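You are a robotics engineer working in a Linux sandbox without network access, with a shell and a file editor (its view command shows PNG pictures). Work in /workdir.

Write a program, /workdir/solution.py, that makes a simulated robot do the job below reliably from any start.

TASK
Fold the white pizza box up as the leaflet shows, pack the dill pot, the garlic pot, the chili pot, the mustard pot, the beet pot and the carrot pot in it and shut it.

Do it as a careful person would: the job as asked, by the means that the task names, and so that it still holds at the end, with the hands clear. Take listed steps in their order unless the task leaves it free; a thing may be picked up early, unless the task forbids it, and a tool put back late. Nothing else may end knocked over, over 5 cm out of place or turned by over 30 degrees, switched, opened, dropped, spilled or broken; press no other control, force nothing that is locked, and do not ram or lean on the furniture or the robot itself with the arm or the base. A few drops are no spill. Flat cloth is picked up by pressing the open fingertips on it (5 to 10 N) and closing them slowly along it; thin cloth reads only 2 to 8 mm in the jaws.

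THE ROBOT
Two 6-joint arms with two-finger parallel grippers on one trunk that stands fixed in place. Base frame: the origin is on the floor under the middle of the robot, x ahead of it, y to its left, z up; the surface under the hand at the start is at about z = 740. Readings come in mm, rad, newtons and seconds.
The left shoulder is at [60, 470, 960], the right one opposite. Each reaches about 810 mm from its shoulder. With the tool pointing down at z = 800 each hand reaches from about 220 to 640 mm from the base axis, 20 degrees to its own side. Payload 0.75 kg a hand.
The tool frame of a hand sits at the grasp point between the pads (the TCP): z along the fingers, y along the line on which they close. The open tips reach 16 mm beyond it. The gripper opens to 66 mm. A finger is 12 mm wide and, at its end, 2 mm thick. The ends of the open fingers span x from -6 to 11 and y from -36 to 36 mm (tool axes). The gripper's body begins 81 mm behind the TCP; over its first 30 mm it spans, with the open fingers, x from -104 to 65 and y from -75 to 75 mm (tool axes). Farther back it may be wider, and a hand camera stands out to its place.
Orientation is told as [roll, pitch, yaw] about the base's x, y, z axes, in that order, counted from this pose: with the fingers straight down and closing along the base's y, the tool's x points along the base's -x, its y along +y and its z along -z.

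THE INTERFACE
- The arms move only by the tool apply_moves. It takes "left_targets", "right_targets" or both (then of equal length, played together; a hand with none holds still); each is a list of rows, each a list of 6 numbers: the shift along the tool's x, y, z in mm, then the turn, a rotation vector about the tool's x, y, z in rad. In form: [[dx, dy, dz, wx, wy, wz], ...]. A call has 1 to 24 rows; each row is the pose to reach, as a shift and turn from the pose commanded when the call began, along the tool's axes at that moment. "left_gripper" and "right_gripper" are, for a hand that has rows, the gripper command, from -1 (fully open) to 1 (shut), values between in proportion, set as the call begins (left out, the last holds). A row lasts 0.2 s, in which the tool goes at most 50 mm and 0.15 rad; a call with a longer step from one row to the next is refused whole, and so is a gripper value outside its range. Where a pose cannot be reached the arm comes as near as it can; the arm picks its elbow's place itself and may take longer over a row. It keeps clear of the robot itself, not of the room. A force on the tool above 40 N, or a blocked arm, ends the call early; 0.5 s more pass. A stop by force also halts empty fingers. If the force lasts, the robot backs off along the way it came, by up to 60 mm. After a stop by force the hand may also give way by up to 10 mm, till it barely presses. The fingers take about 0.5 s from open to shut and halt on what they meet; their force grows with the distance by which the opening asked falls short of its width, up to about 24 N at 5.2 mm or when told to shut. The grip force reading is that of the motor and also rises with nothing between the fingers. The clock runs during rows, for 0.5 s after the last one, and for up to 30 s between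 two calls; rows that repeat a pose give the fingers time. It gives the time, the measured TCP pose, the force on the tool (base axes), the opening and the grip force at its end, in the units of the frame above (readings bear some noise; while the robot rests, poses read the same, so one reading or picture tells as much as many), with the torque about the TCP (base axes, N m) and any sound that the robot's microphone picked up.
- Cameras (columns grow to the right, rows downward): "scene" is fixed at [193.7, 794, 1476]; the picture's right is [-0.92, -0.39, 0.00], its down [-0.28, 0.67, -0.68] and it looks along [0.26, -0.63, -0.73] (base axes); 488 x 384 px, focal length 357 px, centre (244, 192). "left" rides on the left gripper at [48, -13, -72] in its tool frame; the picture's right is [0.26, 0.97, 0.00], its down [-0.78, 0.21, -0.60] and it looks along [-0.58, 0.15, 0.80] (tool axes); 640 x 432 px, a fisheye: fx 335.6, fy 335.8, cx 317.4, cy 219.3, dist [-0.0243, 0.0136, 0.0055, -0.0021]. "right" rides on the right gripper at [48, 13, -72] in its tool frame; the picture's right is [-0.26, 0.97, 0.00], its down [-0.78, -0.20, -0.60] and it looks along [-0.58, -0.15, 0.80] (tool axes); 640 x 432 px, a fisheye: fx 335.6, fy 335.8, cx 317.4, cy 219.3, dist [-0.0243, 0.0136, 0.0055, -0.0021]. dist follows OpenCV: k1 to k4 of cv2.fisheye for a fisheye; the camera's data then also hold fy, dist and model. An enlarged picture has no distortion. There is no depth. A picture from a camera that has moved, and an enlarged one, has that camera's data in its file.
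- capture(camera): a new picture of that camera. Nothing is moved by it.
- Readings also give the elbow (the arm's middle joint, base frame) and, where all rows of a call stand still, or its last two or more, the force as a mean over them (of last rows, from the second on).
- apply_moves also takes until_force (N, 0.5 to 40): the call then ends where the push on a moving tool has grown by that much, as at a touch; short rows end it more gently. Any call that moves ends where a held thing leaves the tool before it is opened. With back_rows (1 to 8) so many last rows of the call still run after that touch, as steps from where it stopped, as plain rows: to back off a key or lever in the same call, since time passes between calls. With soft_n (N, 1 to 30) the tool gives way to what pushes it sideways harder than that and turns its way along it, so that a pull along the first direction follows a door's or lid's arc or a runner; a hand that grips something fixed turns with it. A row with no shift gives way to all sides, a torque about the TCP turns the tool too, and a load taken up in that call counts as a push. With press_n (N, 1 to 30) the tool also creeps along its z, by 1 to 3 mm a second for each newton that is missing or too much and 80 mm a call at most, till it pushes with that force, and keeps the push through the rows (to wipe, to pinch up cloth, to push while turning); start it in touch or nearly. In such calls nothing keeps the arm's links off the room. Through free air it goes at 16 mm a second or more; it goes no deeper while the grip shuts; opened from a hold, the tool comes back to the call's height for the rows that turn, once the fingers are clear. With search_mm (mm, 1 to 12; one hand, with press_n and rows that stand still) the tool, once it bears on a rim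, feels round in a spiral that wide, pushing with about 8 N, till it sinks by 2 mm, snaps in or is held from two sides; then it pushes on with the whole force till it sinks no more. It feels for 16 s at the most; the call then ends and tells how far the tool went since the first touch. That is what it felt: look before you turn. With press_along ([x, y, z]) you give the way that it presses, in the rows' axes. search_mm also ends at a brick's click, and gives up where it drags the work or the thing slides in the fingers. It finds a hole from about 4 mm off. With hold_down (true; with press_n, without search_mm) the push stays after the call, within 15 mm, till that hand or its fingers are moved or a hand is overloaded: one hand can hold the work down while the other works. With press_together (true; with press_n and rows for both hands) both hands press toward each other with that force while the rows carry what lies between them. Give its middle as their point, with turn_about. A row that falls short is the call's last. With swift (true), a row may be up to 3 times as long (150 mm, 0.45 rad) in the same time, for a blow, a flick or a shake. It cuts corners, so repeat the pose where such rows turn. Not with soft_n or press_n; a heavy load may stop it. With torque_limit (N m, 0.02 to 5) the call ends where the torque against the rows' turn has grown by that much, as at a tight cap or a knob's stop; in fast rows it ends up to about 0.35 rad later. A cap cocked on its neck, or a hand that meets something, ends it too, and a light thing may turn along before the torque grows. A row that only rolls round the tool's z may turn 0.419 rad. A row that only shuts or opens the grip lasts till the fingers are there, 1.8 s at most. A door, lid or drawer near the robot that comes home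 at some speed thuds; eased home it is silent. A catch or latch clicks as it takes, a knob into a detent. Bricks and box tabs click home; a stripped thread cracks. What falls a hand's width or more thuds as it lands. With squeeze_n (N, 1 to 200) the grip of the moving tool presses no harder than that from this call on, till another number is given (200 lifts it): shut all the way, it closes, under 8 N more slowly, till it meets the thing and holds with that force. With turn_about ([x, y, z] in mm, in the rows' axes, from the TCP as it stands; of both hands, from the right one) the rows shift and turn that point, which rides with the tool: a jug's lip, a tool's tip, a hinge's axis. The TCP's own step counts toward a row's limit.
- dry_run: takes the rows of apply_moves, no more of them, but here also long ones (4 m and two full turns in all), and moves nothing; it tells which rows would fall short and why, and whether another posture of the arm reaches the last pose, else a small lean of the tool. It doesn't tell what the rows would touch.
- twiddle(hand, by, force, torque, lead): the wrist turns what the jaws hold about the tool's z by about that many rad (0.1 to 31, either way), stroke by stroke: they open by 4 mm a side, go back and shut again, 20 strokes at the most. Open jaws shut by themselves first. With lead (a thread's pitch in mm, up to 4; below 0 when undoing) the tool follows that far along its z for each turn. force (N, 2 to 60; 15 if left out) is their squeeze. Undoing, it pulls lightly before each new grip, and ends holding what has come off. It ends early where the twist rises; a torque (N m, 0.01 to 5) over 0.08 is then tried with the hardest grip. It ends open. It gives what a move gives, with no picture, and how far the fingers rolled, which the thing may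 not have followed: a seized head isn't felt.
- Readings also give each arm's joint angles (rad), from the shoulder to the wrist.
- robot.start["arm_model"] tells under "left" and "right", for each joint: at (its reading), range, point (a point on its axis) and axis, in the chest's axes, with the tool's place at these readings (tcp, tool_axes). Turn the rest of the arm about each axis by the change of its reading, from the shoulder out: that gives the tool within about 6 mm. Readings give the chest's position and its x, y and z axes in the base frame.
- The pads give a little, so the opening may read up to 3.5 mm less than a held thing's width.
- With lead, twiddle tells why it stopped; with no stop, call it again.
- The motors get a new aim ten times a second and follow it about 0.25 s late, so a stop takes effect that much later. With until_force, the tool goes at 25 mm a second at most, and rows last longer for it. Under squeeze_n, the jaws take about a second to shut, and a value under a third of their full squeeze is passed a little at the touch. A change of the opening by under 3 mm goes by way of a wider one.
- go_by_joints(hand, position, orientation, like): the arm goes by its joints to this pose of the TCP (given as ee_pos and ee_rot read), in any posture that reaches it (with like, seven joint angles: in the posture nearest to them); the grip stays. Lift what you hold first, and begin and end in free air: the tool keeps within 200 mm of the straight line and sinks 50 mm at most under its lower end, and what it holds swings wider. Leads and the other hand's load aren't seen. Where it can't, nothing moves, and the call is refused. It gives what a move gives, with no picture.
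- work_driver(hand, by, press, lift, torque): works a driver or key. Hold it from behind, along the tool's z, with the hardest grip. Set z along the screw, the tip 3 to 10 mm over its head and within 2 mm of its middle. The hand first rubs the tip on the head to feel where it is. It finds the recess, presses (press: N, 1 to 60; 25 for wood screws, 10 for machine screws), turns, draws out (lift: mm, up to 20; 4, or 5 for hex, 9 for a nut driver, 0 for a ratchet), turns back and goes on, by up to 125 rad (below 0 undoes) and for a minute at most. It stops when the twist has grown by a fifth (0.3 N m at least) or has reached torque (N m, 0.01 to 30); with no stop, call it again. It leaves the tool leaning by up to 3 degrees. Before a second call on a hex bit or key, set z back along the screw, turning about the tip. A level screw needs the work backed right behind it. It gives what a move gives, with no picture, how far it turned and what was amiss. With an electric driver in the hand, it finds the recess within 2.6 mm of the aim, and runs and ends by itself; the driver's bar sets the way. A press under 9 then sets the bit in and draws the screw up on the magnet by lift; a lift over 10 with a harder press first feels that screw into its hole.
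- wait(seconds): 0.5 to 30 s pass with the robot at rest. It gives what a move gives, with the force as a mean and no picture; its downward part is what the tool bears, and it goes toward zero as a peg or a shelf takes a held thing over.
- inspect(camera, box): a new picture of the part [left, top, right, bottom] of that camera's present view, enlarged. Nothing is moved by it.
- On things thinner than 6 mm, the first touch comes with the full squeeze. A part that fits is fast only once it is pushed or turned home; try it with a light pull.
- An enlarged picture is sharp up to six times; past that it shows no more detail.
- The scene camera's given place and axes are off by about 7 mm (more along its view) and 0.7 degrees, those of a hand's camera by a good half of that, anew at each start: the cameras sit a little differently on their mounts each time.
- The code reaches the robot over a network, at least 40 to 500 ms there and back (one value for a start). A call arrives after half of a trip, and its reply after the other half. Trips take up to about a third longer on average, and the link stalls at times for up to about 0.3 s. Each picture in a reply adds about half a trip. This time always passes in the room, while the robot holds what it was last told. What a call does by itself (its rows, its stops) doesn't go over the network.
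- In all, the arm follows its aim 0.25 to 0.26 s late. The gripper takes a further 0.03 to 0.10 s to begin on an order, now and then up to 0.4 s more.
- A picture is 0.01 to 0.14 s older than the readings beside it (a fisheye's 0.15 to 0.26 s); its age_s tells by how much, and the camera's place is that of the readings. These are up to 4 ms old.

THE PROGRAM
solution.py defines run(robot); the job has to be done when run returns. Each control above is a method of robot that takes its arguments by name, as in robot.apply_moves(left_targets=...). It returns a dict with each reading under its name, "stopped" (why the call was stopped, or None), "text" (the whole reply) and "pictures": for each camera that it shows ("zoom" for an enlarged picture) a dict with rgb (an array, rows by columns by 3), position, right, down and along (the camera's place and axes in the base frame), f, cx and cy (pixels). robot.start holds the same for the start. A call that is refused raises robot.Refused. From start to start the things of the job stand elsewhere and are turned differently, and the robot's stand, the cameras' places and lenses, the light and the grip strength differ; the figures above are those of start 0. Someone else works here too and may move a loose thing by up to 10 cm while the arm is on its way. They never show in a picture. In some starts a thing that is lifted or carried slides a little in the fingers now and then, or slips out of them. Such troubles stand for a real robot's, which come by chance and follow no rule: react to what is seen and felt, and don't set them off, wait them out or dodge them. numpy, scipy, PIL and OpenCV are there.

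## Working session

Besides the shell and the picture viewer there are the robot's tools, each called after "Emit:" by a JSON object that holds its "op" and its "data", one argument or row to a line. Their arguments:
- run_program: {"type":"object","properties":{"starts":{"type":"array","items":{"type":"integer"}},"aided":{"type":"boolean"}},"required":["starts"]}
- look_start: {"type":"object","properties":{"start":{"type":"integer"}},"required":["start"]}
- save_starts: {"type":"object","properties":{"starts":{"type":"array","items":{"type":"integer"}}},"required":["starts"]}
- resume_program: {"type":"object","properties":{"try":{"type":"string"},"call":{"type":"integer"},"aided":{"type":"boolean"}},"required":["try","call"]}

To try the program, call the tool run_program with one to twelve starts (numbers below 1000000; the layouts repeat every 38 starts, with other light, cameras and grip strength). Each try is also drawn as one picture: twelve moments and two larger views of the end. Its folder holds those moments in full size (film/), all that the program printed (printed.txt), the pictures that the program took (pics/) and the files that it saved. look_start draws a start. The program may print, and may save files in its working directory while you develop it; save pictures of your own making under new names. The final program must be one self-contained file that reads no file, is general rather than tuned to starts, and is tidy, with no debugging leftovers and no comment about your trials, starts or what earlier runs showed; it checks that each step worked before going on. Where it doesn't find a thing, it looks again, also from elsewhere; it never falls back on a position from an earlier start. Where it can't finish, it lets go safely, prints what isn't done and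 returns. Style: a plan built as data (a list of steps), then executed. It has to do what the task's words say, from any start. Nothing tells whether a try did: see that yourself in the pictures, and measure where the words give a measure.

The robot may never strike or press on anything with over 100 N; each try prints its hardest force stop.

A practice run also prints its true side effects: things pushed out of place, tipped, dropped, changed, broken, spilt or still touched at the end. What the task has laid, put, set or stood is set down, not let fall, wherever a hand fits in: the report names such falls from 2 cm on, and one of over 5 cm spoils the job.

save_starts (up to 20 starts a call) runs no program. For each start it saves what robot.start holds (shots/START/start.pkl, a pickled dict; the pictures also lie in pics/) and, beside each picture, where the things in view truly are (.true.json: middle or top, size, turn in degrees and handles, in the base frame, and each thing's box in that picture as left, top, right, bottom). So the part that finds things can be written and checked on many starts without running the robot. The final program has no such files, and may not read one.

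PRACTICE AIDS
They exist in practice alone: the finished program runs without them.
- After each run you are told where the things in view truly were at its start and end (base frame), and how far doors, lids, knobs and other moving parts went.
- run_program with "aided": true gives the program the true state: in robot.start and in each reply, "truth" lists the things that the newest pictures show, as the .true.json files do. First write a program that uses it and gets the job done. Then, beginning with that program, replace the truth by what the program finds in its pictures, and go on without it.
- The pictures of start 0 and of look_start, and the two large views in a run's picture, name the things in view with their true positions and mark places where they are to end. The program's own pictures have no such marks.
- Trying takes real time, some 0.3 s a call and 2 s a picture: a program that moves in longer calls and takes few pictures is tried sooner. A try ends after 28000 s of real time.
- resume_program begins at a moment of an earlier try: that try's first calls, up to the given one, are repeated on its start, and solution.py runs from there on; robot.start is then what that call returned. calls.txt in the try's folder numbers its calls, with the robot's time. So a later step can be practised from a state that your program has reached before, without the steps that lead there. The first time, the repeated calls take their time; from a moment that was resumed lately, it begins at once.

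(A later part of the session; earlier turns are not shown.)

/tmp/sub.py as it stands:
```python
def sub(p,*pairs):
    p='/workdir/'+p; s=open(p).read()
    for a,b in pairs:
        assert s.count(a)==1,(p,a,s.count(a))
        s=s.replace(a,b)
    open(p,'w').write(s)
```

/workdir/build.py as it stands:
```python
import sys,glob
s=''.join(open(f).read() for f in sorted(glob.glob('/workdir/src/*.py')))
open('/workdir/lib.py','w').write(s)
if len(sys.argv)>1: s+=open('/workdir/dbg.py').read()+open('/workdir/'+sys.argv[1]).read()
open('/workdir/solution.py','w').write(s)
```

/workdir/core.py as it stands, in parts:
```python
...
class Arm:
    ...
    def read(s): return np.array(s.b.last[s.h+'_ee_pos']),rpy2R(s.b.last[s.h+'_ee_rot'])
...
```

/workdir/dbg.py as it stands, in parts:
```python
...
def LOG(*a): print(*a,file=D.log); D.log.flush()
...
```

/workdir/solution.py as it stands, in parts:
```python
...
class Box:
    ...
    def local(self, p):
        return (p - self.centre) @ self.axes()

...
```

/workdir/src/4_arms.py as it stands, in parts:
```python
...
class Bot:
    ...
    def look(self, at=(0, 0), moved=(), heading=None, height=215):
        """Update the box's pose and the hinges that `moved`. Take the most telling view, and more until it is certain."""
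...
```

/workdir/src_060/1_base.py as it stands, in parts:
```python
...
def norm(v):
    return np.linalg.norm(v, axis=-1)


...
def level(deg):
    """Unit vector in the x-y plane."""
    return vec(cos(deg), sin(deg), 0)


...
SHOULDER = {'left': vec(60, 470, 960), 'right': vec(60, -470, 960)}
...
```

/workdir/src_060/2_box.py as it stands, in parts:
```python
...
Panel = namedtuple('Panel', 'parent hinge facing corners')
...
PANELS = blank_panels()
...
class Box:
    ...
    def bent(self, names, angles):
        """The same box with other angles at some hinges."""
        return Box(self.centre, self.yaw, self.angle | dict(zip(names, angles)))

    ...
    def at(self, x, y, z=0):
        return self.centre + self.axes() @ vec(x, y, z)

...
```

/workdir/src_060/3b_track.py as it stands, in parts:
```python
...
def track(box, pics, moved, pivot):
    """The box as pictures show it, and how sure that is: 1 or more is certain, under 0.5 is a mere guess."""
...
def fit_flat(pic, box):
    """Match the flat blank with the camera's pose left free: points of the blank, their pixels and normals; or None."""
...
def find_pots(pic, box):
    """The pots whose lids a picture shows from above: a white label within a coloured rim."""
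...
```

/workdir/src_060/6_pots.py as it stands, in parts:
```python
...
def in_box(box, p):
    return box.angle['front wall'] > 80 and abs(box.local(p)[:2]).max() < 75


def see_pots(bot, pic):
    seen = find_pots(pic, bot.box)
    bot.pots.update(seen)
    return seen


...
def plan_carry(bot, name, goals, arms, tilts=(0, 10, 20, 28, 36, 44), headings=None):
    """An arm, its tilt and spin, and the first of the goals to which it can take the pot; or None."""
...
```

```bash
cd /workdir; cat src/3b_track.py; sed -n 328,352p src/5_fold.py
```

```text
# ------------------------------------------------------------------------------------------------------ seeing the box

# Points at which white card should end in a picture, and the directions across the edge, in space and in pixels.
Outline = namedtuple('Outline', 'slab point across uv step weight')


def outline(box, pic):
    frames = box.frames()
    R, p = (np.array([frames[name][i] for name in SLABS]) for i in (0, 1))
    eye = np.einsum('sj,sjk->sk', pic.p - p, R)
    slab, point, outward = RIMS[:, 0].astype(int), RIMS[:, 1:4], RIMS[:, 4:]
    sight = eye[slab] - point
    above, beside = eye[slab, 2] - CARD / 2, (sight * outward).sum(1)
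    near = (above > 0) == (point[:, 2] > 0)
    weight = np.hypot(above, beside)
    across = (abs(above)[:, None] * outward - np.outer(beside * np.sign(above), UP)) / weight[:, None]
    weight /= norm(sight)
    point = np.einsum('njk,nk->nj', R[slab], point) + p[slab]
    uv = pic.project(point)
    use = (near | (beside > 0)) & (sample(pic.dark, uv, 1) < .3)
    slab, point, across, uv, weight, near = (a[use] for a in (slab, point, across, uv, weight, near))
    across = np.einsum('njk,nk->nj', R[slab], across)

    # Cast a ray on either side of each point, to see what the picture should show there.
    margin = across * norm(point - pic.p)[:, None] / 200
    rays = (np.r_[point - margin, point + margin] - pic.p).astype('f4')
    height = PLANES[..., 3] - np.einsum('skj,sj->sk', PLANES[..., :3], eye) + 1e-6
    normals = (np.einsum('sij,skj->ski', R, PLANES[..., :3]) / height[..., None]).astype('f4')
    nearness, behind = normals @ rays.T, np.float32(2 ** 30) * (height > 0)[..., None]
    entering = nearness + behind
    enter, leave = entering.min(1), (nearness + (behind - 2 ** 30)).max(1)
    enter *= enter > np.maximum(leave, 0)
    first, hit = enter.argmax(0), enter.max(0) > 0
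    plane = entering[first, :, np.arange(len(rays))].argmin(1)
    white, own = (hit * PLANES[first, plane, 4]).reshape(2, -1), (hit & (first == np.tile(slab, 2))).reshape(2, -1)
    sign = (white[0] - white[1]) * np.where(near, own.any(0), own[0] & (abs(PLANES[first, plane, 2])[:len(slab)] < .5))
    slab, point, across, uv, weight = (a[sign != 0] for a in (slab, point, across * sign[:, None], uv, weight))
    return Outline(slab, point, across, uv, pic.project(point + across) - uv, weight)


def measure(pic, edges, reach):
    """How far each edge lies from where it is expected (mm), and how plainly it shows (0 to 1)."""
    scale = norm(edges.step)
    offset, strength = find_card_edges(pic, edges.uv, edges.step / scale[:, None], reach)
    return offset / scale, strength


def find_card_edges(pic, uv, outward, reach):
    steps = np.arange(-reach - 2, reach + 2.1, .5)
    card = sample(pic.card, uv[:, None] + outward[:, None] * steps[:, None], np.nan)
    drop = np.nan_to_num(card[:, :-4] - card[:, 4:])
    before, mid, after = drop[:, :-2], drop[:, 1:-1], drop[:, 2:]
    contrast = np.nan_to_num(mid / (card[:, :-6] + card[:, 6:] + .1))
    strength = np.clip((contrast - .1) / .25, 0, 1) * ((mid >= before) & (mid > after) & (before > 0) & (after > 0))
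    at = np.arange(len(uv)), (strength / (1 + (steps[3:-3] / reach) ** 2)).argmax(1)
    offset = steps[3:-3][at[1]] + .25 * (before[at] - after[at]) / np.minimum(before[at] - 2 * mid[at] + after[at], -1e-6)
    return np.clip(offset, -reach, reach), strength[at]


def agreement(box, pics, tolerance=2.5):
    """How many more of the expected edges show in the pictures than by chance, and how many are expected."""
    found = expected = 0
    for pic in pics:
        edges = outline(box, pic)
        offset, strength = measure(pic, edges, 5)
        found += edges.weight @ (strength / (1 + (offset / tolerance) ** 4))
        expected += edges.weight.sum()
    return found - .35 * expected, expected


def search_pose(box, pics, reach, turn, step=4, without=()):
    """The box shifted and turned to where its outline fits best."""
    shifts = np.arange(-reach, reach + 1, step)
    shifts = np.array(list(product(shifts, shifts, [0])), 'f4')
    turns = np.arange(-turn, turn + .1, step * .6)
    score = -1e-5 * ((shifts ** 2).sum(1) + 9 * turns[:, None] ** 2)
    for pic in pics:
        edges = outline(box, pic)
        use = np.flatnonzero(~CARRIED[edges.slab][:, [HINGES.index(name) for name in without]].any(1))[::2]
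        for k, angle in enumerate(turns):
            points = (edges.point[use] - box.centre) @ rot_z(angle).T + box.centre
            margin = pic.project(points + step * edges.across[use] @ rot_z(angle).T) - pic.project(points)
            uv = pic.project(points + shifts[:, None])
            drop = sample(pic.neutral, uv - margin, np.nan) - sample(pic.neutral, uv + margin, np.nan)
            score[k] += np.nan_to_num(drop - .2) @ edges.weight[use]
    k, i = np.unravel_index(score.argmax(), score.shape)
    return Box(box.centre + shifts[i], box.yaw + turns[k], box.angle)


# Two hinges that fold together are searched as one: how much of their total falls to the first.
PAIRS = {'inner wall': ('wall top', (0, 76, 100, 124), (0, 3, 22, 44)),
         'lid': ('back wall', (0, 14, 57, 106, 150, 181), (0, 16, 42, 51, 80, 88))}


def search_hinge(box, pics, name):
    """The box with the angle at this hinge that fits best, and by how much that beats any far different angle."""
    if name in PAIRS:
        first, totals, shares = PAIRS[name]
        angles = np.r_[box.total(first, name), np.arange(-2, 184) if name == 'lid' else np.arange(-2, 125, 3)]
        boxes = [box.bent((first, name), (share, a - share)) for a, share in zip(angles, np.interp(angles, totals, shares))]
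    else:
        angles = np.r_[box.angle[name], np.arange(-3, 108, 3)]
        boxes = [box.bent([name], [a]) for a in angles]
    if name == 'front wall':  # it stands upright only with the inner wall rolled in, and else that springs out again
        loose = (35, 77) if box.total(*FRONT[1:]) > 150 else [box.angle[other] for other in FRONT[1:]]
        boxes = [box.bent(FRONT, (a, *(loose if a < 78 else (82, 98)))) for a in angles]
    boxes[0] = box
    unlikely = abs(angles - angles[0]) / 40 + np.clip(.55 * angles[0] - angles, 0, 30) / 3  # a crease stays bent
    score = np.array([agreement(other, pics)[0] for other in boxes]) - unlikely
    best = score.argmax()
    return boxes[best], score[best] - score[abs(angles - angles[best]) > 25].max()


def leeway(box, moved):
    """How far the box may be from what is known of it: its shift (x, y, z), its turn and each hinge's angle."""
    frames = box.frames()
    slack = {name: 20 if name in moved and name != 'wall top' else .3 if frames[name][0][2, 2] > .99 else 3.5
             for name in HINGES}
    if box.angle['front wall'] > 78:
        slack['inner wall'] = 3.5
    if box.total(*COVER) > 168:
        slack['back wall'] = .8
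    return vec(50, 50, 1.5, 20, *slack.values())


def sensitivity(box, edges, pivot):
    """How each edge moves with each of these, when the box turns about `pivot`."""
    frames = [(*frame, PANELS[name]) for name, frame in box.frames().items()][1:]
    axes = np.array([UP] + [R @ level(panel.facing - 90) for R, _, panel in frames])
    pivots = np.array([pivot] + [R @ vec(*panel.hinge, CARD / 2) + p for R, p, panel in frames])
    turning = np.radians(np.cross(edges.point[:, None] - pivots, edges.across[:, None]) * axes).sum(2)
    turning[:, 1:] *= CARRIED[edges.slab]
    return np.c_[edges.across, turning]


def doubt_left(box, pics, moved, pivot):
    """How uncertain the place of `pivot` and the hinges that moved would be after pictures from these poses."""
    known = np.diag(leeway(box, moved) ** -2)
    for pic in pics:
        edges = outline(box, pic)
        J = sensitivity(box, edges, pivot)
        known += J.T * edges.weight * np.minimum(norm(edges.step), 1.4) ** 2 / 3 @ J
    doubt = np.sqrt(np.diag(np.linalg.inv(known)))
    return doubt[:2].max() + 2 * doubt[3] + sum(doubt[4 + HINGES.index(name)] for name in moved) / 6


def refine(box, prior, pics, moved, pivot, reaches=(9, 6, 4, 3)):
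    """Fit the pose and the angles to the edges nearby. Returns the box and how uncertain the place of `pivot` is."""
    start, x, spread = box, vec(0, 0, 0, 0, *box.angle.values()), leeway(box, moved)
    usual = vec(0, 0, 0, 0, *((box if name in moved else prior).angle[name] for name in HINGES))
    for reach in reaches:
        rows = []
        for pic in pics:
            edges = outline(box, pic)
            offset, strength = measure(pic, edges, reach)
            rows.append(np.c_[sensitivity(box, edges, pivot), offset, strength * edges.weight])
        rows, change = np.concatenate(rows), np.zeros(len(x))
        J, offset, weight = rows[:, :-2], rows[:, -2], rows[:, -1]
        for scale in (reach / 2, reach / 3, reach / 4, reach / 4):
            weighted = J.T * weight / (1 + ((offset - J @ change) / scale) ** 2) / 1.2 ** 2
            covariance = np.linalg.inv(weighted @ J + np.diag(spread ** -2))
            change = covariance @ (weighted @ offset + (usual - x) / spread ** 2)
        x += change
        box = Box(pivot + rot_z(x[3]) @ (start.centre - pivot) + x[:3], start.yaw + x[3], zip(HINGES, x[4:]))
    box.centre[2] = prior.centre[2]
    return box, np.sqrt(np.diag(covariance)[:2].max())


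def track(box, pics, moved, pivot):
    """The box as pictures show it, and how sure that is: 1 or more is certain, under 0.5 is a mere guess."""
    span = (40, 9.6) if len(pics) < 3 else (108, 25.2, 6) if len(pics) < 5 else (180, 59.4, 9)
    starts = [search_pose(box, pics, *span, without=without) for without in dict.fromkeys([(), moved])]
    if moved and moved[0] != 'back wall' and box.total(*moved) < 60:
        starts += [search_pose(box.bent(moved[-1:], [angle]), pics, *span) for angle in (48, 74)]
    options = []
    for k, start in enumerate(starts):
        if all(norm(start.centre - other.centre) > 5 for other in starts[:k]):
            guess = refine(start, box, pics, moved, pivot, (9, 5))[0].bent(moved, [box.angle[name] for name in moved])
            margins = []
            for name in moved:
                if name not in ('wall top', 'back wall') and (name != 'inner wall' or guess.angle['front wall'] < 78):
                    guess, margin = search_hinge(guess, pics, name)
                    margins.append(margin)
            guess, doubt = refine(guess, box, pics, moved, pivot)
            options.append((*agreement(guess, pics), guess, doubt, margins))
    found, expected, guess, doubt, margins = max(options, key=lambda option: option[0])
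    margins += [(found - other[0]) / 2 for other in options if norm(other[2].centre - guess.centre) > 6]
    track.info = found, expected, doubt, margins
    return guess, min(found / (.15 * expected + 6), 1 / doubt, .5 + min(margins, default=9) / 8)


def fit_flat(pic, box):
    """Match the flat blank with the camera's pose left free: points of the blank, their pixels and normals; or None."""
    box, pic = search_pose(box, [pic], 60, 10.8, 6), copy(pic)
    for reach in (16, 12, 8, 5, 3, 3):
        edges = outline(box, pic)
        offset, strength = measure(pic, edges, reach)
        scale = norm(edges.step)
        J, change = np.c_[edges.across, np.cross(edges.point - box.centre, edges.across)] * scale[:, None], np.zeros(6)
        for _ in range(4):
            miss = offset * scale - J @ change
            weighted = J.T * strength / (max(.5, reach / 5) ** 2 + miss ** 2)
            change = np.linalg.solve(weighted @ J + np.diag([.001] * 3 + [400] * 3), weighted @ (offset * scale))
        back = rot(-change[3:])
        pic.p, pic.R = box.centre + back @ (pic.p - box.centre - change[:3]), back @ pic.R
    found = strength > .5
    fit_flat.info = (found & (abs(miss) < 1)).sum(), len(found)
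    if (found & (abs(miss) < 1)).sum() < .55 * len(found) + 10:
        return None
    return box.local(edges.point[found]), (edges.uv + edges.step * offset[:, None])[found], (edges.step / scale[:, None])[found]


def find_blank(pic):
    """The flat blank, wherever it lies within the arms' reach; or None."""
    box = search_pose(Box(vec(430, 190, TABLE), 0), [pic], 200, 60, 10)
    return search_pose(box, [pic], 18, 7.2, 6) if fit_flat(pic, box) else None


# ---------------------------------------------------------------------------------------- seeing the pots and the table

# Each pot's rim against its label, from palest to deepest, as logarithms: red over green, green over blue, and red.
POTS = {'dill pot': ((-.1, .4, -.6), (-.47, .35, -1.15)), 'garlic pot': ((0, -.15, -.6), (-.3, -.43, -1.13)),
        'chili pot': ((.68, .06, -.3), (1.25, .15, -.22)), 'mustard pot': ((.2, .57, -.1), (.22, 1.2, -.06)),
        'beet pot': ((.38, -.12, -.5), (.62, -.45, -.72)), 'carrot pot': ((.48, .38, -.12), (.65, 1, -.08))}
POT_RADIUS, POT_HEIGHT, LABEL_RADIUS = 21, 25, 17


def table_grid(step, z):
    """Points over the table; rows run along x and columns along y."""
    x, y = np.mgrid[190:800:step, -440:760:step]
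    return np.dstack([x, y, np.full(x.shape, z)]).astype(float)


def find_pots(pic, box):
    """The pots whose lids a picture shows from above: a white label within a coloured rim."""
    rgb = np.where(pic.dark[..., None], np.nan, pic.rgb).astype('f4')
    pale = rgb.min(2)
    grid = table_grid(2, TABLE + POT_HEIGHT)
    spokes = np.array([level(a) for a in range(0, 360, 15)])
    flat = np.pad(np.log(sample(pale, pic.project(grid), np.nan) + 25), 10, constant_values=np.nan)
    score = np.zeros(grid.shape[:2])
    for spoke in spokes:
        inner, outer = (flat[i:, j:][:len(grid), :grid.shape[1]] for r in (7, 10) for i, j, _ in [np.rint(10 + r * spoke).astype(int)])
        score += np.nan_to_num(np.clip(inner - outer, -.4, .4)) / len(spokes)
    near = norm((grid - pic.p)[..., :2]) < 1.3 * (pic.p[2] - grid[..., 2])
    seen = {}
    find_pots.info = []
    for top in grid[(score > .17) & (score == ndimage.maximum_filter(score, 9)) & near]:
        top = top + CARD * UP * in_box(box, top)
        radii = np.arange(11, 23, .5)
        for spread in (3, 1.5, 1):
            profile = sample(pale, pic.project(top + spokes[:, None] * radii[:, None]), np.nan)
            drop = np.nan_to_num((profile[:, :-4] - profile[:, 4:]) / (np.nanmax(profile) + 1))
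            offset = radii[2:-2][(drop / (1 + ((radii[2:-2] - LABEL_RADIUS) / 4) ** 2)).argmax(1)] - LABEL_RADIUS
            shown = np.isfinite(profile[:, 8:]).all(1)
            weight = shown * (drop.max(1) > .1) / (1 + (offset / spread) ** 2)
            top = top + np.linalg.solve(spokes.T * weight @ spokes + .1 * np.eye(3), spokes.T @ (weight * offset))
        on_rim = shown & (drop.max(1) > .1) & (abs(offset) < 1.6)
        if on_rim.sum() < max(14, .85 * shown.sum()):
            continue
        label, rim = (np.nanmedian(sample(rgb, pic.project(top + r * spokes[on_rim])), 0) for r in (13.5, 19.2))
        red, green, blue = np.log((rim + 1) / (label + 1))
        colour = vec(red - green, green - blue, red)
        miss, name = min((norm(colour - np.linspace(*shades)).min(), name) for name, shades in POTS.items())
        find_pots.info.append((top, colour, miss, on_rim.sum()))
        if miss < .33 and miss - on_rim.sum() / 50 < seen.get(name, (1,))[0]:
            seen[name] = miss - on_rim.sum() / 50, vec(*top[:2], box.centre[2] + CARD * in_box(box, top))
    return {name: p for name, (_, p) in seen.items()}


def wood_at(pic, points):
    """For each point: 1 if the picture shows bare wood in line with it, -1 for anything else, 0 if it does not tell."""
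    hue = np.diff(np.log(cv2.blur(pic.rgb, (3, 3)) + 8.)) * (1 - pic.dark[..., None])
    table = sample(hue, pic.project(table_grid(8, TABLE)))
    odd = ndimage.binary_opening(norm(hue - np.median(table[table.sum(2) < -.45], 0)) > .2, np.ones((4, 4)))
    return np.rint(sample((1 - pic.dark) * (1 - 2 * odd), pic.project(points)))


def see_table(pic):
    """A grid over the table, and what the picture shows of it from above."""
    grid = table_grid(4, TABLE)
    return grid, wood_at(pic, grid) * (norm((grid - pic.p)[..., :2]) < 1.3 * (pic.p[2] - TABLE))


def free_run(pic, box):
    """The y up to which the table is bare beyond the end of the flat blank."""
    grid, seen = see_table(pic)
    things = grid[(seen < 0) & (abs(grid[..., 0] - 435) < 105) & (grid[..., 1] > 420)]
    return things[distance_to(box.balls(), things) > 22, 1].min(initial=700) - 8


def bare_spots(pics, known):
    """Spots in front of the robot that pictures show to be well clear of everything but the `known` points."""
    grids, seen = zip(*map(see_table, pics))
    grid, bare, shown = grids[0], np.max(seen, 0) > 0, np.any(seen, 0)
    things = grid[shown & ~bare]
    things = things[distance_to(known, things) > 45]
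    spots = np.array(list(product(range(315, 631, 15), range(-295, 120, 15), [TABLE])))
    return spots[(distance_to(things, spots) > 58) & (distance_to(grid[~shown], spots) > 10)]


def find_things(pics, known):
    """What else stands on the table, as spheres: columns, leaning like a leaflet, behind which no picture shows wood."""
    grid = np.array([table_grid(14, TABLE + z) + [.3 * z, 0, 0] for z in range(0, 300, 20)])
    seen = np.array([wood_at(pic, grid) for pic in pics])
    solid = (seen.max(0) < 1) & (seen.min(0) < 0)
    solid[0] &= (distance_to(known, grid[0].reshape(-1, 3)).reshape(solid[0].shape) > 40) & (grid[0, ..., 0] > 290)
    solid[0] = ndimage.binary_opening(solid[0], np.ones((2, 2)))
    solid = np.logical_and.accumulate(solid)
    points = grid[solid & ~ndimage.binary_erosion(solid, border_value=1)]
    return np.c_[points, np.full(len(points), 8)]


def fold_ear(bot, side, end):
    """Swing an ear in, past square, so that it stays in."""
    settle_box(bot)
    name, passes = f'{side} {end} ear', EAR_PASSES if end == 'front' else EAR_PASSES[:2] + [SQUARE_PASS]
    ear_site(bot, side, end, EAR_PASSES[0])[0].look()
    for _ in range(5):
        ear_pass = next((p for p in passes if bot.box.angle[name] < p.below), None)
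        if ear_pass is None:
            break
        if ear_site(bot, side, end, ear_pass)[0].free < .35:
            move_box(bot, bot.box.centre + [-20, 0, 0], bot.box.yaw)
        site, spot, sweep = ear_site(bot, side, end, ear_pass)
        site.swivel = sweep[0][0]
        outside = spot + 7 * level(site.swivel)
        site.hover(outside, 1.5, 66)
        bot.left.go(site.pose(outside + 12 * UP, 1.5, 66), step=15)
        site.plant(spot, 1.5, 66, 25)
        site.down = 17
        for site.swivel, width in sweep[1:]:
            lean = np.degrees(1.8 / max(width, 20))
            site.press(spot, lean, turn=.08)
            site.regulate(19)
            site.press(spot, lean, width, 2, jaws=width)
```

```bash
cd /workdir; cat > /tmp/e2.py <<'EOF'
import sys; sys.path.insert(0,'/tmp')
from sub import sub
sub('src/3b_track.py',("    track.info = found, expected, doubt, margins\n",""),
("    fit_flat.info = (found & (abs(miss) < 1)).sum(), len(found)\n",""),
("    find_pots.info = []\n",""),("        find_pots.info.append((top, colour, miss, on_rim.sum()))\n",""),
("""    return box.local(edges.point[found]), (edges.uv + edges.step * offset[:, None])[found], (edges.step / scale[:, None])[found]
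""","""    pixels, normals = edges.uv + edges.step * offset[:, None], edges.step / scale[:, None]
    return box.local(edges.point[found]), pixels[found], normals[found]
"""),
("""        inner, outer = (flat[i:, j:][:len(grid), :grid.shape[1]] for r in (7, 10) for i, j, _ in [np.rint(10 + r * spoke).astype(int)])
""","""        corners = np.rint(10 + np.outer((7, 10), spoke[:2])).astype(int)
        inner, outer = (flat[i:i + grid.shape[0], j:j + grid.shape[1]] for i, j in corners)
"""))
EOF
python /tmp/e2.py; python build.py; awk 'length>120{print FILENAME":"FNR": "length}' src/*.py | tr '\n' ' '; python - <<'EOF'
import ast,re,collections
s=open('/workdir/solution.py').read()
t=ast.parse(s)
names=set()
for n in ast.walk(t):
    if isinstance(n,(ast.FunctionDef,ast.ClassDef)): names.add(n.name)
    elif isinstance(n,ast.Name) and isinstance(n.ctx,ast.Store): names.add(n.id)
    elif isinstance(n,ast.Attribute) and isinstance(n.ctx,ast.Store): names.add(n.attr)
    elif isinstance(n,ast.alias): names.add(n.asname or n.name)
    elif isinstance(n,ast.arg): names.add(n.arg)
print('\nonce:',[n for n in names if len(re.findall(r'\b'+n+r'\b',s))<2])
for f in ast.walk(t):
    if isinstance(f,ast.FunctionDef):
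        st={n.id for n in ast.walk(f) if isinstance(n,ast.Name) and isinstance(n.ctx,ast.Store)}|{a.arg for a in f.args.args}
        ld={n.id for n in ast.walk(f) if isinstance(n,ast.Name) and isinstance(n.ctx,ast.Load)}
        if st-ld-{'_','self'}: print(f.name,st-ld-{'_'})
EOF
python - <<'EOF'
import glob,cv2,numpy as np
rows=[]
for r in sorted(glob.glob('/workdir/runs/060_start*')):
    f=sorted(glob.glob(r+'/film/*.png')); a,b=cv2.imread(f[0]),cv2.imread(f[-1])
    m=np.dstack([cv2.cvtColor(a,cv2.COLOR_BGR2GRAY),cv2.cvtColor(b,cv2.COLOR_BGR2GRAY),cv2.cvtColor(b,cv2.COLOR_BGR2GRAY)])
    rows.append(cv2.resize(m,(488,384)))
print(a.shape)
cv2.imwrite('/tmp/diff.png',np.vstack([np.hstack(rows[i:i+4]) for i in (0,4,8)]))
EOF
```

```text
src/2_box.py:24: 121 src/2_box.py:32: 125 src/2_box.py:110: 123 src/3b_track.py:57: 122 src/3b_track.py:101: 124 src/3b_track.py:302: 121 src/4_arms.py:301: 122 src/5_fold.py:500: 121 src/6_pots.py:63: 121 src/6_pots.py:166: 125 src/6_pots.py:178: 127 src/6_pots.py:197: 126 
once: []
(400, 640, 3)
```

View /tmp/diff.png

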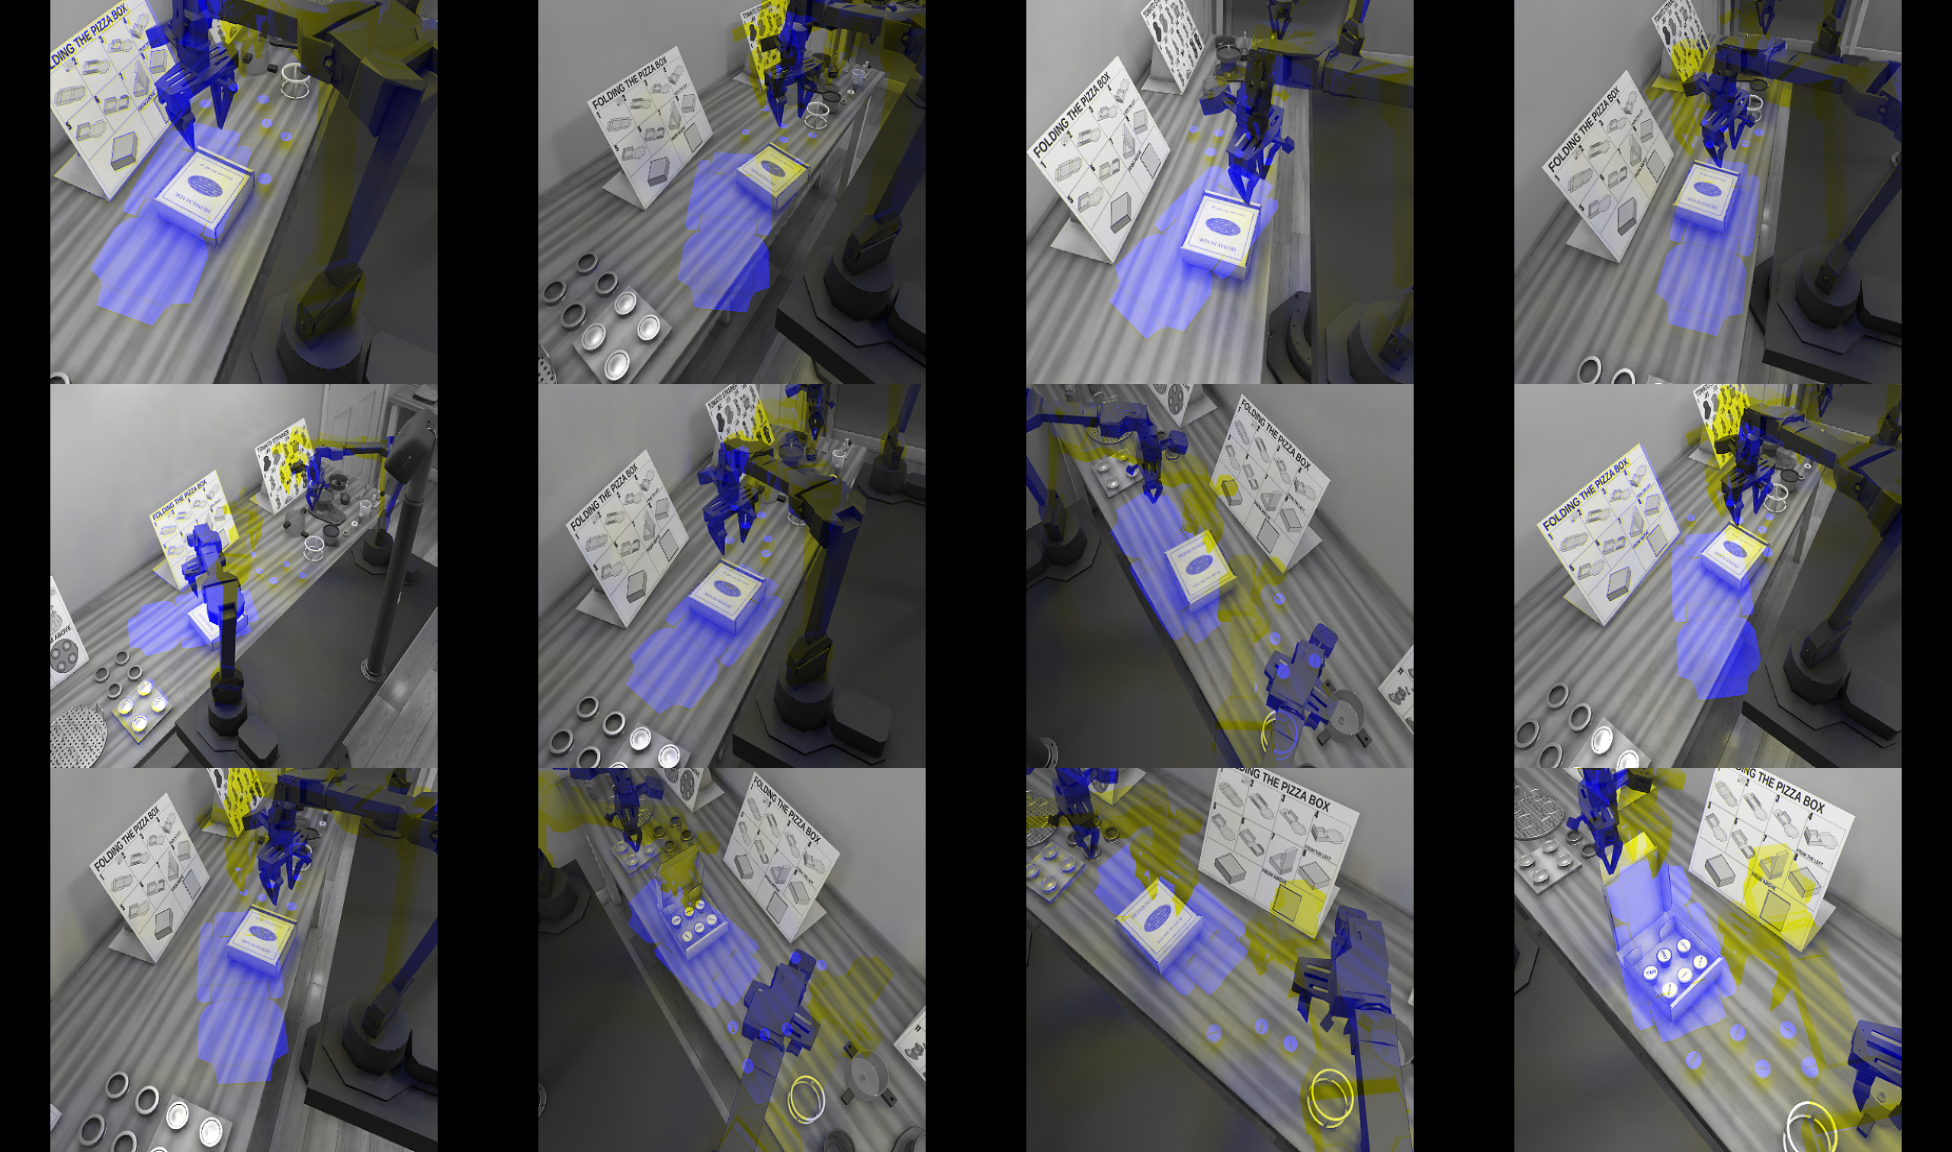

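```bash
cd /workdir; awk 'length>120{print FILENAME":"FNR": "$0}' src/*.py
```

```text
src/2_box.py:24:                 ('side', 'base', (86.5, 0), 90 - 90 * m, ((86.5, -88.2), (134.35, -88.2), (134.35, 88.2), (86.5, 88.2))),
src/2_box.py:32:             panels[f'{side} {name}'] = Panel(parent, (m * hinge[0], hinge[1]), facing, [(m * x, y) for x, y in corners[::m]])
src/2_box.py:110:         joined = [panel.corners for other, panel in PANELS.items() if name == panel.parent or other == PANELS[name].parent]
src/3b_track.py:57:     offset = steps[3:-3][at[1]] + .25 * (before[at] - after[at]) / np.minimum(before[at] - 2 * mid[at] + after[at], -1e-6)
src/3b_track.py:101:         boxes = [box.bent((first, name), (share, a - share)) for a, share in zip(angles, np.interp(angles, totals, shares))]
src/3b_track.py:302:     """What else stands on the table, as spheres: columns, leaning like a leaflet, behind which no picture shows wood."""
src/4_arms.py:301:         """Update the box's pose and the hinges that `moved`. Take the most telling view, and more until it is certain."""
src/5_fold.py:500: ROLL_PINCH = [(-33, 30, 0, 35), (-31, 24, 0, 31), (-27, 19, 0, 26), (-22, 15, 0, 21), (-18, 13, 0, 15), (-13, 12, 0, 10)]
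src/6_pots.py:63:             fingers = np.array([at - 15 * np.tan(np.radians(tilt)) * level(heading) + s * 30 * R[:, 1] for s in (1, -1)])
src/6_pots.py:166:     todo = sorted((n for n, p in bot.pots.items() if not in_box(box, p)), key=lambda n: norm(bot.pots[n] - SHOULDER['left']))
src/6_pots.py:178:         spots = [p for p in sorted(spots, key=lambda p: norm(p - SHOULDER['right'])) if norm((p - SHOULDER['left'])[:2]) < 578]
src/6_pots.py:197:             seen.update({n: p for n, p in see_pots(bot, bot.look(heading=heading, height=260)).items() if in_box(bot.box, p)})
```

```bash
cd /workdir; cat > /tmp/e3.py <<'EOF'
import sys; sys.path.insert(0,'/tmp')
from sub import sub
sub('src/2_box.py',
("('side', 'base', (86.5, 0), 90 - 90 * m, ((86.5, -88.2),","('side', 'base', (86.5, 0), 90 - 90 * m,\n                 ((86.5, -88.2),"),
("""            panels[f'{side} {name}'] = Panel(parent, (m * hinge[0], hinge[1]), facing, [(m * x, y) for x, y in corners[::m]])
""","""            corners = [(m * x, y) for x, y in corners[::m]]
            panels[f'{side} {name}'] = Panel(parent, (m * hinge[0], hinge[1]), facing, corners)
"""),
("joined = [panel.corners for other, panel in PANELS.items() if name == panel.parent or other == PANELS[name].parent]",
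 "joined = [panel.corners for other, panel in PANELS.items()\n                  if name == panel.parent or other == PANELS[name].parent]"))
sub('src/3b_track.py',
("""    offset = steps[3:-3][at[1]] + .25 * (before[at] - after[at]) / np.minimum(before[at] - 2 * mid[at] + after[at], -1e-6)
""","""    curvature = np.minimum(before[at] - 2 * mid[at] + after[at], -1e-6)
    offset = steps[3:-3][at[1]] + .25 * (before[at] - after[at]) / curvature
"""),
("""        boxes = [box.bent((first, name), (share, a - share)) for a, share in zip(angles, np.interp(angles, totals, shares))]
""","""        shares = np.interp(angles, totals, shares)
        boxes = [box.bent((first, name), (share, a - share)) for a, share in zip(angles, shares)]
"""),
("columns, leaning like a leaflet, behind which no picture shows wood.","columns, leaning like a leaflet, that hide the wood."))
sub('src/4_arms.py',("Take the most telling view, and more until it is certain.","Take the most telling views until it is certain."))
sub('src/5_fold.py',("(-22, 15, 0, 21), (-18, 13, 0, 15), (-13, 12, 0, 10)]","(-22, 15, 0, 21), (-18, 13, 0, 15),\n              (-13, 12, 0, 10)]"))
sub('src/6_pots.py',
("""            fingers = np.array([at - 15 * np.tan(np.radians(tilt)) * level(heading) + s * 30 * R[:, 1] for s in (1, -1)])
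""","""            fingers = at - 15 * np.tan(np.radians(tilt)) * level(heading) + np.outer((30, -30), R[:, 1])
"""),
("""    todo = sorted((n for n, p in bot.pots.items() if not in_box(box, p)), key=lambda n: norm(bot.pots[n] - SHOULDER['left']))
""","""    todo = [name for name, p in bot.pots.items() if not in_box(box, p)]
    todo.sort(key=lambda name: norm(bot.pots[name] - SHOULDER['left']))
"""),
("""        spots = [p for p in sorted(spots, key=lambda p: norm(p - SHOULDER['right'])) if norm((p - SHOULDER['left'])[:2]) < 578]
        plan = plan_carry(bot, name, spots, (bot.right, bot.left))
""","""        spots = spots[norm((spots - SHOULDER['left'])[:, :2]) < 578]
        plan = plan_carry(bot, name, sorted(spots, key=lambda p: norm(p - SHOULDER['right'])), (bot.right, bot.left))
"""),
("""            seen.update({n: p for n, p in see_pots(bot, bot.look(heading=heading, height=260)).items() if in_box(bot.box, p)})
""","""            shown = see_pots(bot, bot.look(heading=heading, height=260))
            seen |= {name for name, p in shown.items() if in_box(bot.box, p)}
"""),
("    seen = {}\n    for heading in (0, 90, -90):","    seen = set()\n    for heading in (0, 90, -90):"))
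EOF
python /tmp/e3.py; cat > exp.py <<'EOF'
def vary(S):
    global tucking
    if S in (45,72,75):
        real=tucking; n=[0]
        def f(inward):
            n[0]+=1
            if n[0]==2: LOG('SABOTAGE'); return real(-9)
            return real(inward)
        tucking=f
EOF
python build.py exp.py; cat mock.py | head -60; time python mock.py 31 7 34
```

```text
"""kinematic dry run of the whole plan: finds python errors, reach problems and pot plans"""
import sys,pickle,time,traceback; import numpy as np
import lib as L
from lib import *
from lay import load
class Refused(Exception): pass
def frames():
    f=sys._getframe(); o={}
    while f: o.setdefault(f.f_code.co_name,f); f=f.f_back
    return o
class Robot:
    Refused=Refused
    def __init__(s,S):
        st=pickle.load(open(f'shots/{S}/start.pkl','rb')); s.n=0; s.rows=0; s.w={'left':66,'right':66}; s.log=[]
        s.P={h:(np.array(st[h+'_ee_pos']),Rotation.from_euler('xyz',st[h+'_ee_rot']).as_matrix()@POINTING_DOWN) for h in s.w}
        s.start=s.reply(); s.mingap=999
    def capture(s,camera): return {'pictures':{'scene':SCENE}}
    def reply(s):
        r=dict(stopped=None,text=''); F=frames()
        for h,(p,R) in s.P.items():
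            q=inverse(h,p,R)
            if q is None: q=s.q[h]
            s.q=getattr(s,'q',{}); s.q[h]=q
            r.update({h+'_ee_pos':p,h+'_ee_rot':Rotation.from_matrix(R@POINTING_DOWN).as_euler('xyz'),h+'_joint angles':np.insert(q,2,0),h+'_opening':max(s.w[h],41 if 'carry' in F else 8 if 'roll_front' in F and 'move_box' not in F else 3),h+'_gripper_force':14,h+'_contact_force':[0,0,15]})
        return r
    def apply_moves(s,**k):
        s.n+=1
        for h in s.w:
            if h+'_targets' in k:
                p,R=s.P[h]; T=np.array(k[h+'_targets']); s.rows+=len(T); assert len(T)<=24 and norm(np.diff(np.r_[[[0,0,0]],T[:,:3]],axis=0)).max()<50
                for t in T[::2]:
                    s.P[h]=(p+R@t[:3],R@rot(t[3:]))
                    if all(inverse(a,*s.P[a]) is not None for a in s.w):
                        g=gap(*[balls(a,*s.P[a]) for a in s.w])
                        if g<s.mingap: s.mingap=g; s.where=[n for n in frames() if n in dir(L)][:2]
                s.P[h]=(p+R@T[-1,:3],R@rot(T[-1,3:]))
                if h+'_gripper' in k: s.w[h]=(1-k[h+'_gripper'])*33
        return s.reply()
    def wait(s,seconds): s.rows+=5*seconds; return s.reply()
st0=pickle.load(open('shots/0/start.pkl','rb')); SCENE=st0['pictures']['scene']; LENS=Picture(st0['pictures']['left'])
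def one(S):
    T=load(S); robot=Robot(S); pots={n:vec(*T[n]['centre'][:2],740) for n in POTS}; carries=[]
    L.find_blank=lambda pics:Box(vec(*T['box']['centre'][:2],740),T['box']['yaw'])
    def pic(arm): arm.jaws(None,1); arm.lag_up*=0; arm.lag_down*=0; robot.pics=getattr(robot,'pics',0)+1; arm.lens=LENS; return arm.foresee(*arm.pose())
    Arm.picture=pic; Arm.calibrate=lambda s,v,b,m:len(v)>=4 or print('  few views',s.side,len(v)); Arm.learn=lambda s:None
    L.free_run=lambda p,b:{31:478,13:535,1:540,25:545,35:550,34:535,14:545,11:545}.get(S,700); L.bare_spots=lambda v,k:TH[S]['spots']
    L.find_things=lambda v,k:TH[S]['things']; L.find_pots=lambda p,b:dict(pots) if b.total(*COVER)<150 else {}; L.STIFFNESS=STIFFNESS*1e3
    def track(box,pics,moved,pivot): step(box,moved); return box,2
    def step(box,moved):
        F=frames(); a=box.angle; last=robot.__dict__.setdefault('seen',{}); step=F['attempt'].f_locals['step'].text; k=last[step]=last.get(step,0)+('move_box' not in F and 'drag_blank' not in F)
        if 'move_box' in F or 'drag_blank' in F or k<2: return True
        if 'stand_flap' in F and a[moved[-1]]>60 and F['stand_flap'].f_lineno<F['stand_flap'].f_code.co_firstlineno+14: return True
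        if 'stand_flap' in F: n=moved[-1]; a[n]=a[n]+28 if 'lift_flap' in F else 66 if a[n]<60 else 90
        elif 'fold_ear' in F: n=moved[0]; a[n]=45 if a[n]<30 else 70 if a[n]<60 else 89; a[n.split()[0]+' side']=78
        elif 'raise_front' in F: a['front wall']+=25; a['inner wall']=68
        elif 'straighten_sides' in F: a[moved[0]]=86 if len(moved)==1 else a[moved[0]]
        elif 'roll_front' in F and 'hold' in F['roll_front'].f_locals: a.update({'front wall':90,'wall top':90,'inner wall':90}); F['roll_front'].f_locals['bot'].clicks=2
        elif 'shut_lid' in F and 'p' in F['shut_lid'].f_locals: a['back wall']=a['lid']=90
        return True
    L.track=track
The box is folded, packed and shut.
31 calls 1154 pics 95 sim 2388 gap 19 ['roll_front', 'attempt'] r0 l0> r0 l0> r0 l0> r20 l0> r0 l0> r28 l0> 32s
The box is folded, packed and shut.
7 calls 1150 pics 96 sim 2360 gap 32 ['shut_lid', 'attempt'] r20 r20 r0 l0> r0 l0> l28 l0> r10 l0> r20 l0> r36 l0> 37s
The box is folded, packed and shut.
34 calls 1116 pics 92 sim 2303 gap 19 ['roll_front', 'attempt'] l10> r0 l0> r10 l0> r0 l0> r0 l0> r0 l0> 31s
real	1m41.615s
user	1m40.264s
sys	0m0.257s
```

Emit:
{"op": "run_program", "data": {
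  "starts": [45,72,75,69,53,38,39,40,41,44,49,54],
  "aided": true
}}

```text
start 45: the program ran to its end; ended at 2915 s after 1733 calls; force stops 2, the hardest at 47 N; side effects: none; picture: runs/061_start45/film.png
truly, at the start (base frame, mm): white pizza box middle [500.0, 340.0, 741.0], turned 33.0 degrees; dill pot middle [377.0, 94.0, 752.0], turned 72.0 degrees; white pizza box inside top [499.0, 341.0, 743.0], turned 33.0 degrees; garlic pot middle [524.0, -47.0, 752.0], turned -146.0 degrees; chili pot middle [401.0, -68.0, 752.0], turned 128.0 degrees; mustard pot middle [647.0, -106.0, 752.0], turned 47.0 degrees; beet pot middle [625.0, 79.0, 752.0], turned 31.0 degrees; carrot pot middle [479.0, 25.0, 752.0], turned -14.0 degrees; wiper cage middle [440.0, -190.0, 768.0], turned -70.0 degrees; white pizza box left side middle [407.0, 279.0, 741.0], turned to 0.0 degrees (shut 90.0, open 0.0); white pizza box left back ear middle [345.0, 376.0, 741.0], turned to 0.0 degrees (shut 90.0, open 0.0); white pizza box left front ear middle [471.0, 181.0, 741.0], turned to -0.0 degrees (shut 90.0, open 0.0); white pizza box back wall middle [437.0, 437.0, 741.0], turned to -0.0 degrees (shut 90.0, open 0.0); white pizza box front wall middle [563.0, 242.0, 741.0], turned to -0.0 degrees (shut 90.0, open 0.0); white pizza box wall top middle [578.0, 219.0, 741.0], turned to -0.0 degrees (shut 90.0, open 0.0); white pizza box inner wall middle [593.0, 197.0, 741.0], turned to 0.0 degrees (shut 90.0, open 0.0)
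truly, at the end (base frame, mm): white pizza box middle [413.0, 201.0, 741.0], turned -5.0 degrees; white pizza box inside top [413.0, 203.0, 743.0], turned -5.0 degrees; white pizza box lid middle [413.0, 208.0, 786.0], turned to 94.3 degrees (shut 90.0, open 0.0); white pizza box back wall middle [421.0, 293.0, 766.0], turned to 87.9 degrees (shut 90.0, open 0.0); white pizza box left lid wing middle [332.0, 213.0, 767.0], turned to 92.0 degrees (shut 90.0, open 0.0); cone sieve middle [430.0, -315.0, 769.0], turned -90.0 degrees; white pizza box left side middle [326.0, 209.0, 766.0], turned to 89.6 degrees (shut 90.0, open 0.0); orange seal ring middle [400.0, -413.0, 744.0], turned -90.0 degrees; wiper cage middle [440.0, -190.0, 768.0], turned -70.0 degrees; white pizza box wall top middle [405.0, 113.0, 790.0], turned to 85.5 degrees (shut 90.0, open 0.0); white pizza box right side middle [499.0, 194.0, 766.0], turned to 89.6 degrees (shut 90.0, open 0.0); white pizza box inner wall middle [405.0, 117.0, 766.0], turned to 93.6 degrees (shut 90.0, open 0.0); white pizza box front wall middle [405.0, 110.0, 766.0], turned to 89.4 degrees (shut 90.0, open 0.0); spouted bowl middle [602.0, -287.0, 773.0], turned -92.0 degrees; strainer stand middle [560.0, -475.0, 793.0], turned -90.0 degrees; juice cup middle [410.0, -610.0, 767.0], turned -90.0 degrees
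truly, parts that move: white pizza box left side turns from 90 (shut) to 0 (open) degrees: 0 at the start, 0 to 140.9 on the way, 89.6 at the end; white pizza box left back ear turns from 90 (shut) to 0 (open) degrees: 0 at the start, -13.3 to 149.4 on the way, 89.4 at the end; white pizza box left front ear turns from 90 (shut) to 0 (open) degrees: -0 at the start, -13.4 to 135.6 on the way, 89.6 at the end; white pizza box back wall turns from 90 (shut) to 0 (open) degrees: -0 at the start, -0.4 to 87.9 on the way, 87.9 at the end; white pizza box front wall turns from 90 (shut) to 0 (open) degrees: -0 at the start, -0.3 to 96.6 on the way, 89.4 at the end; white pizza box wall top turns from 90 (shut) to 0 (open) degrees: -0 at the start, -0.6 to 88.7 on the way, 85.5 at the end; white pizza box inner wall turns from 90 (shut) to 0 (open) degrees: 0 at the start, -0.3 to 144.6 on the way, 93.6 at the end; white pizza box left lid wing turns from 90 (shut) to 0 (open) degrees: 0 at the start, 0 to 155.4 on the way, 92 at the end
Not yet done: fold up the lid flap
The box is folded, packed and shut.

start 72: the program ran to its end; ended at 3052 s after 1733 calls; force stops 1, the hardest at 40 N; side effects: none; picture: runs/061_start72/film.png
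truly, at the start (base frame, mm): white pizza box middle [464.0, 158.0, 741.0], turned -7.0 degrees; dill pot middle [372.0, -181.0, 752.0], turned 20.0 degrees; white pizza box inside top [464.0, 160.0, 743.0], turned -7.0 degrees; garlic pot middle [383.0, -260.0, 752.0], turned 27.0 degrees; chili pot middle [521.0, -215.0, 752.0], turned 172.0 degrees; mustard pot middle [289.0, -91.0, 752.0], turned -41.0 degrees; beet pot middle [558.0, -126.0, 752.0], turned -165.0 degrees; carrot pot middle [595.0, -243.0, 752.0], turned -148.0 degrees; white pizza box left front ear middle [339.0, 56.0, 741.0], turned to -0.0 degrees (shut 90.0, open 0.0); white pizza box left side middle [354.0, 173.0, 741.0], turned to 0.0 degrees (shut 90.0, open 0.0); white pizza box front wall middle [449.0, 44.0, 741.0], turned to -0.0 degrees (shut 90.0, open 0.0); wiper cage middle [340.0, -390.0, 768.0], turned -70.0 degrees; white pizza box wall top middle [445.0, 16.0, 741.0], turned to -0.0 degrees (shut 90.0, open 0.0); white pizza box inner wall middle [442.0, -10.0, 741.0], turned to 0.0 degrees (shut 90.0, open 0.0); white pizza box left back ear middle [369.0, 287.0, 741.0], turned to 0.0 degrees (shut 90.0, open 0.0); white pizza box right front ear middle [558.0, 28.0, 741.0], turned to -0.0 degrees (shut 90.0, open 0.0)
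truly, at the end (base frame, mm): white pizza box middle [414.0, 205.0, 741.0], turned -4.0 degrees; white pizza box inside top [414.0, 206.0, 743.0], turned -4.0 degrees; wiper cage middle [340.0, -390.0, 768.0], turned -70.0 degrees; white pizza box back wall middle [420.0, 297.0, 766.0], turned to 87.5 degrees (shut 90.0, open 0.0); white pizza box lid middle [415.0, 212.0, 786.0], turned to 94.7 degrees (shut 90.0, open 0.0); white pizza box left lid wing middle [333.0, 215.0, 767.0], turned to 90.9 degrees (shut 90.0, open 0.0); white pizza box left side middle [328.0, 210.0, 766.0], turned to 89.6 degrees (shut 90.0, open 0.0); white pizza box wall top middle [408.0, 116.0, 790.0], turned to 87.1 degrees (shut 90.0, open 0.0); cone sieve middle [330.0, -515.0, 769.0], turned -90.0 degrees; white pizza box right lid wing middle [497.0, 204.0, 767.0], turned to 88.0 degrees (shut 90.0, open 0.0); white pizza box right side middle [501.0, 199.0, 766.0], turned to 89.6 degrees (shut 90.0, open 0.0); white pizza box inner wall middle [409.0, 120.0, 766.0], turned to 92.0 degrees (shut 90.0, open 0.0); white pizza box front wall middle [408.0, 113.0, 766.0], turned to 89.4 degrees (shut 90.0, open 0.0); spouted bowl middle [499.0, -460.0, 773.0], turned -90.0 degrees; flat lid middle [312.0, 592.0, 764.0], turned -84.0 degrees; flat lid middle [394.0, 599.0, 764.0], turned -85.0 degrees
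truly, parts that move: white pizza box left front ear turns from 90 (shut) to 0 (open) degrees: -0 at the start, -14 to 138.4 on the way, 89.6 at the end; white pizza box left side turns from 90 (shut) to 0 (open) degrees: 0 at the start, 0 to 141.2 on the way, 89.6 at the end; white pizza box front wall turns from 90 (shut) to 0 (open) degrees: -0 at the start, -0.4 to 91.4 on the way, 89.4 at the end; white pizza box wall top turns from 90 (shut) to 0 (open) degrees: -0 at the start, -1.2 to 90.4 on the way, 87.1 at the end; white pizza box inner wall turns from 90 (shut) to 0 (open) degrees: 0 at the start, -0.1 to 144.9 on the way, 92 at the end; white pizza box left back ear turns from 90 (shut) to 0 (open) degrees: 0 at the start, -13.9 to 150.2 on the way, 89.5 at the end; white pizza box right front ear turns from 90 (shut) to 0 (open) degrees: -0 at the start, -6.9 to 136.1 on the way, 89.6 at the end; white pizza box back wall turns from 90 (shut) to 0 (open) degrees: -0 at the start, -0.8 to 87.5 on the way, 87.5 at the end
Trouble (pack the six pots): the dill pot is not in the fingers
The box is folded, packed and shut.

start 75: the program ran to its end; ended at 4119 s after 2118 calls; force stops 7, the hardest at 40 N; side effects: none; picture: runs/061_start75/film.png
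truly, at the start (base frame, mm): white pizza box middle [417.0, 246.0, 741.0], turned -25.0 degrees; white pizza box inside top [418.0, 248.0, 743.0], turned -25.0 degrees; garlic pot middle [372.0, -98.0, 752.0], turned 135.0 degrees; chili pot middle [389.0, -11.0, 752.0], turned 24.0 degrees; mustard pot middle [447.0, -171.0, 752.0], turned -34.0 degrees; beet pot middle [280.0, 22.0, 752.0], turned -165.0 degrees; carrot pot middle [474.0, -91.0, 752.0], turned -82.0 degrees; white pizza box left side middle [318.0, 294.0, 741.0], turned to 0.0 degrees (shut 90.0, open 0.0); wiper cage middle [340.0, -240.0, 768.0], turned -70.0 degrees; white pizza box front wall middle [368.0, 142.0, 741.0], turned to -0.0 degrees (shut 90.0, open 0.0); white pizza box back wall middle [467.0, 351.0, 741.0], turned to -0.0 degrees (shut 90.0, open 0.0); white pizza box left front ear middle [267.0, 188.0, 741.0], turned to -0.0 degrees (shut 90.0, open 0.0); white pizza box left back ear middle [367.0, 398.0, 741.0], turned to 0.0 degrees (shut 90.0, open 0.0); white pizza box wall top middle [356.0, 117.0, 741.0], turned to -0.0 degrees (shut 90.0, open 0.0); white pizza box right side middle [517.0, 199.0, 741.0], turned to 0.0 degrees (shut 90.0, open 0.0); white pizza box inner wall middle [344.0, 93.0, 741.0], turned to 0.0 degrees (shut 90.0, open 0.0)
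truly, at the end (base frame, mm): white pizza box middle [408.0, 203.0, 741.0], turned -6.0 degrees; dill pot middle [354.0, 236.0, 755.0], turned 145.0 degrees; white pizza box inside top [408.0, 205.0, 743.0], turned -6.0 degrees; garlic pot middle [454.0, 165.0, 755.0], turned -156.0 degrees; chili pot middle [462.0, 227.0, 755.0], turned 86.0 degrees; mustard pot middle [354.0, 172.0, 755.0], turned 42.0 degrees; beet pot middle [411.0, 240.0, 755.0], turned -129.0 degrees; carrot pot middle [405.0, 169.0, 755.0], turned -8.0 degrees; white pizza box lid flap middle [419.0, 306.0, 964.0], turned to 33.3 degrees (shut 90.0, open 0.0); white pizza box left lid wing middle [338.0, 313.0, 864.0], turned to 91.2 degrees (shut 90.0, open 0.0); white pizza box lid middle [421.0, 323.0, 862.0], turned to 49.0 degrees (shut 90.0, open 0.0); white pizza box right lid wing middle [501.0, 295.0, 864.0], turned to 89.3 degrees (shut 90.0, open 0.0); white pizza box left back ear middle [359.0, 297.0, 765.0], turned to 89.7 degrees (shut 90.0, open 0.0); cone sieve middle [330.0, -365.0, 769.0], turned -90.0 degrees; wiper cage middle [340.0, -240.0, 768.0], turned -70.0 degrees; white pizza box left side middle [322.0, 213.0, 766.0], turned to 90.5 degrees (shut 90.0, open 0.0)
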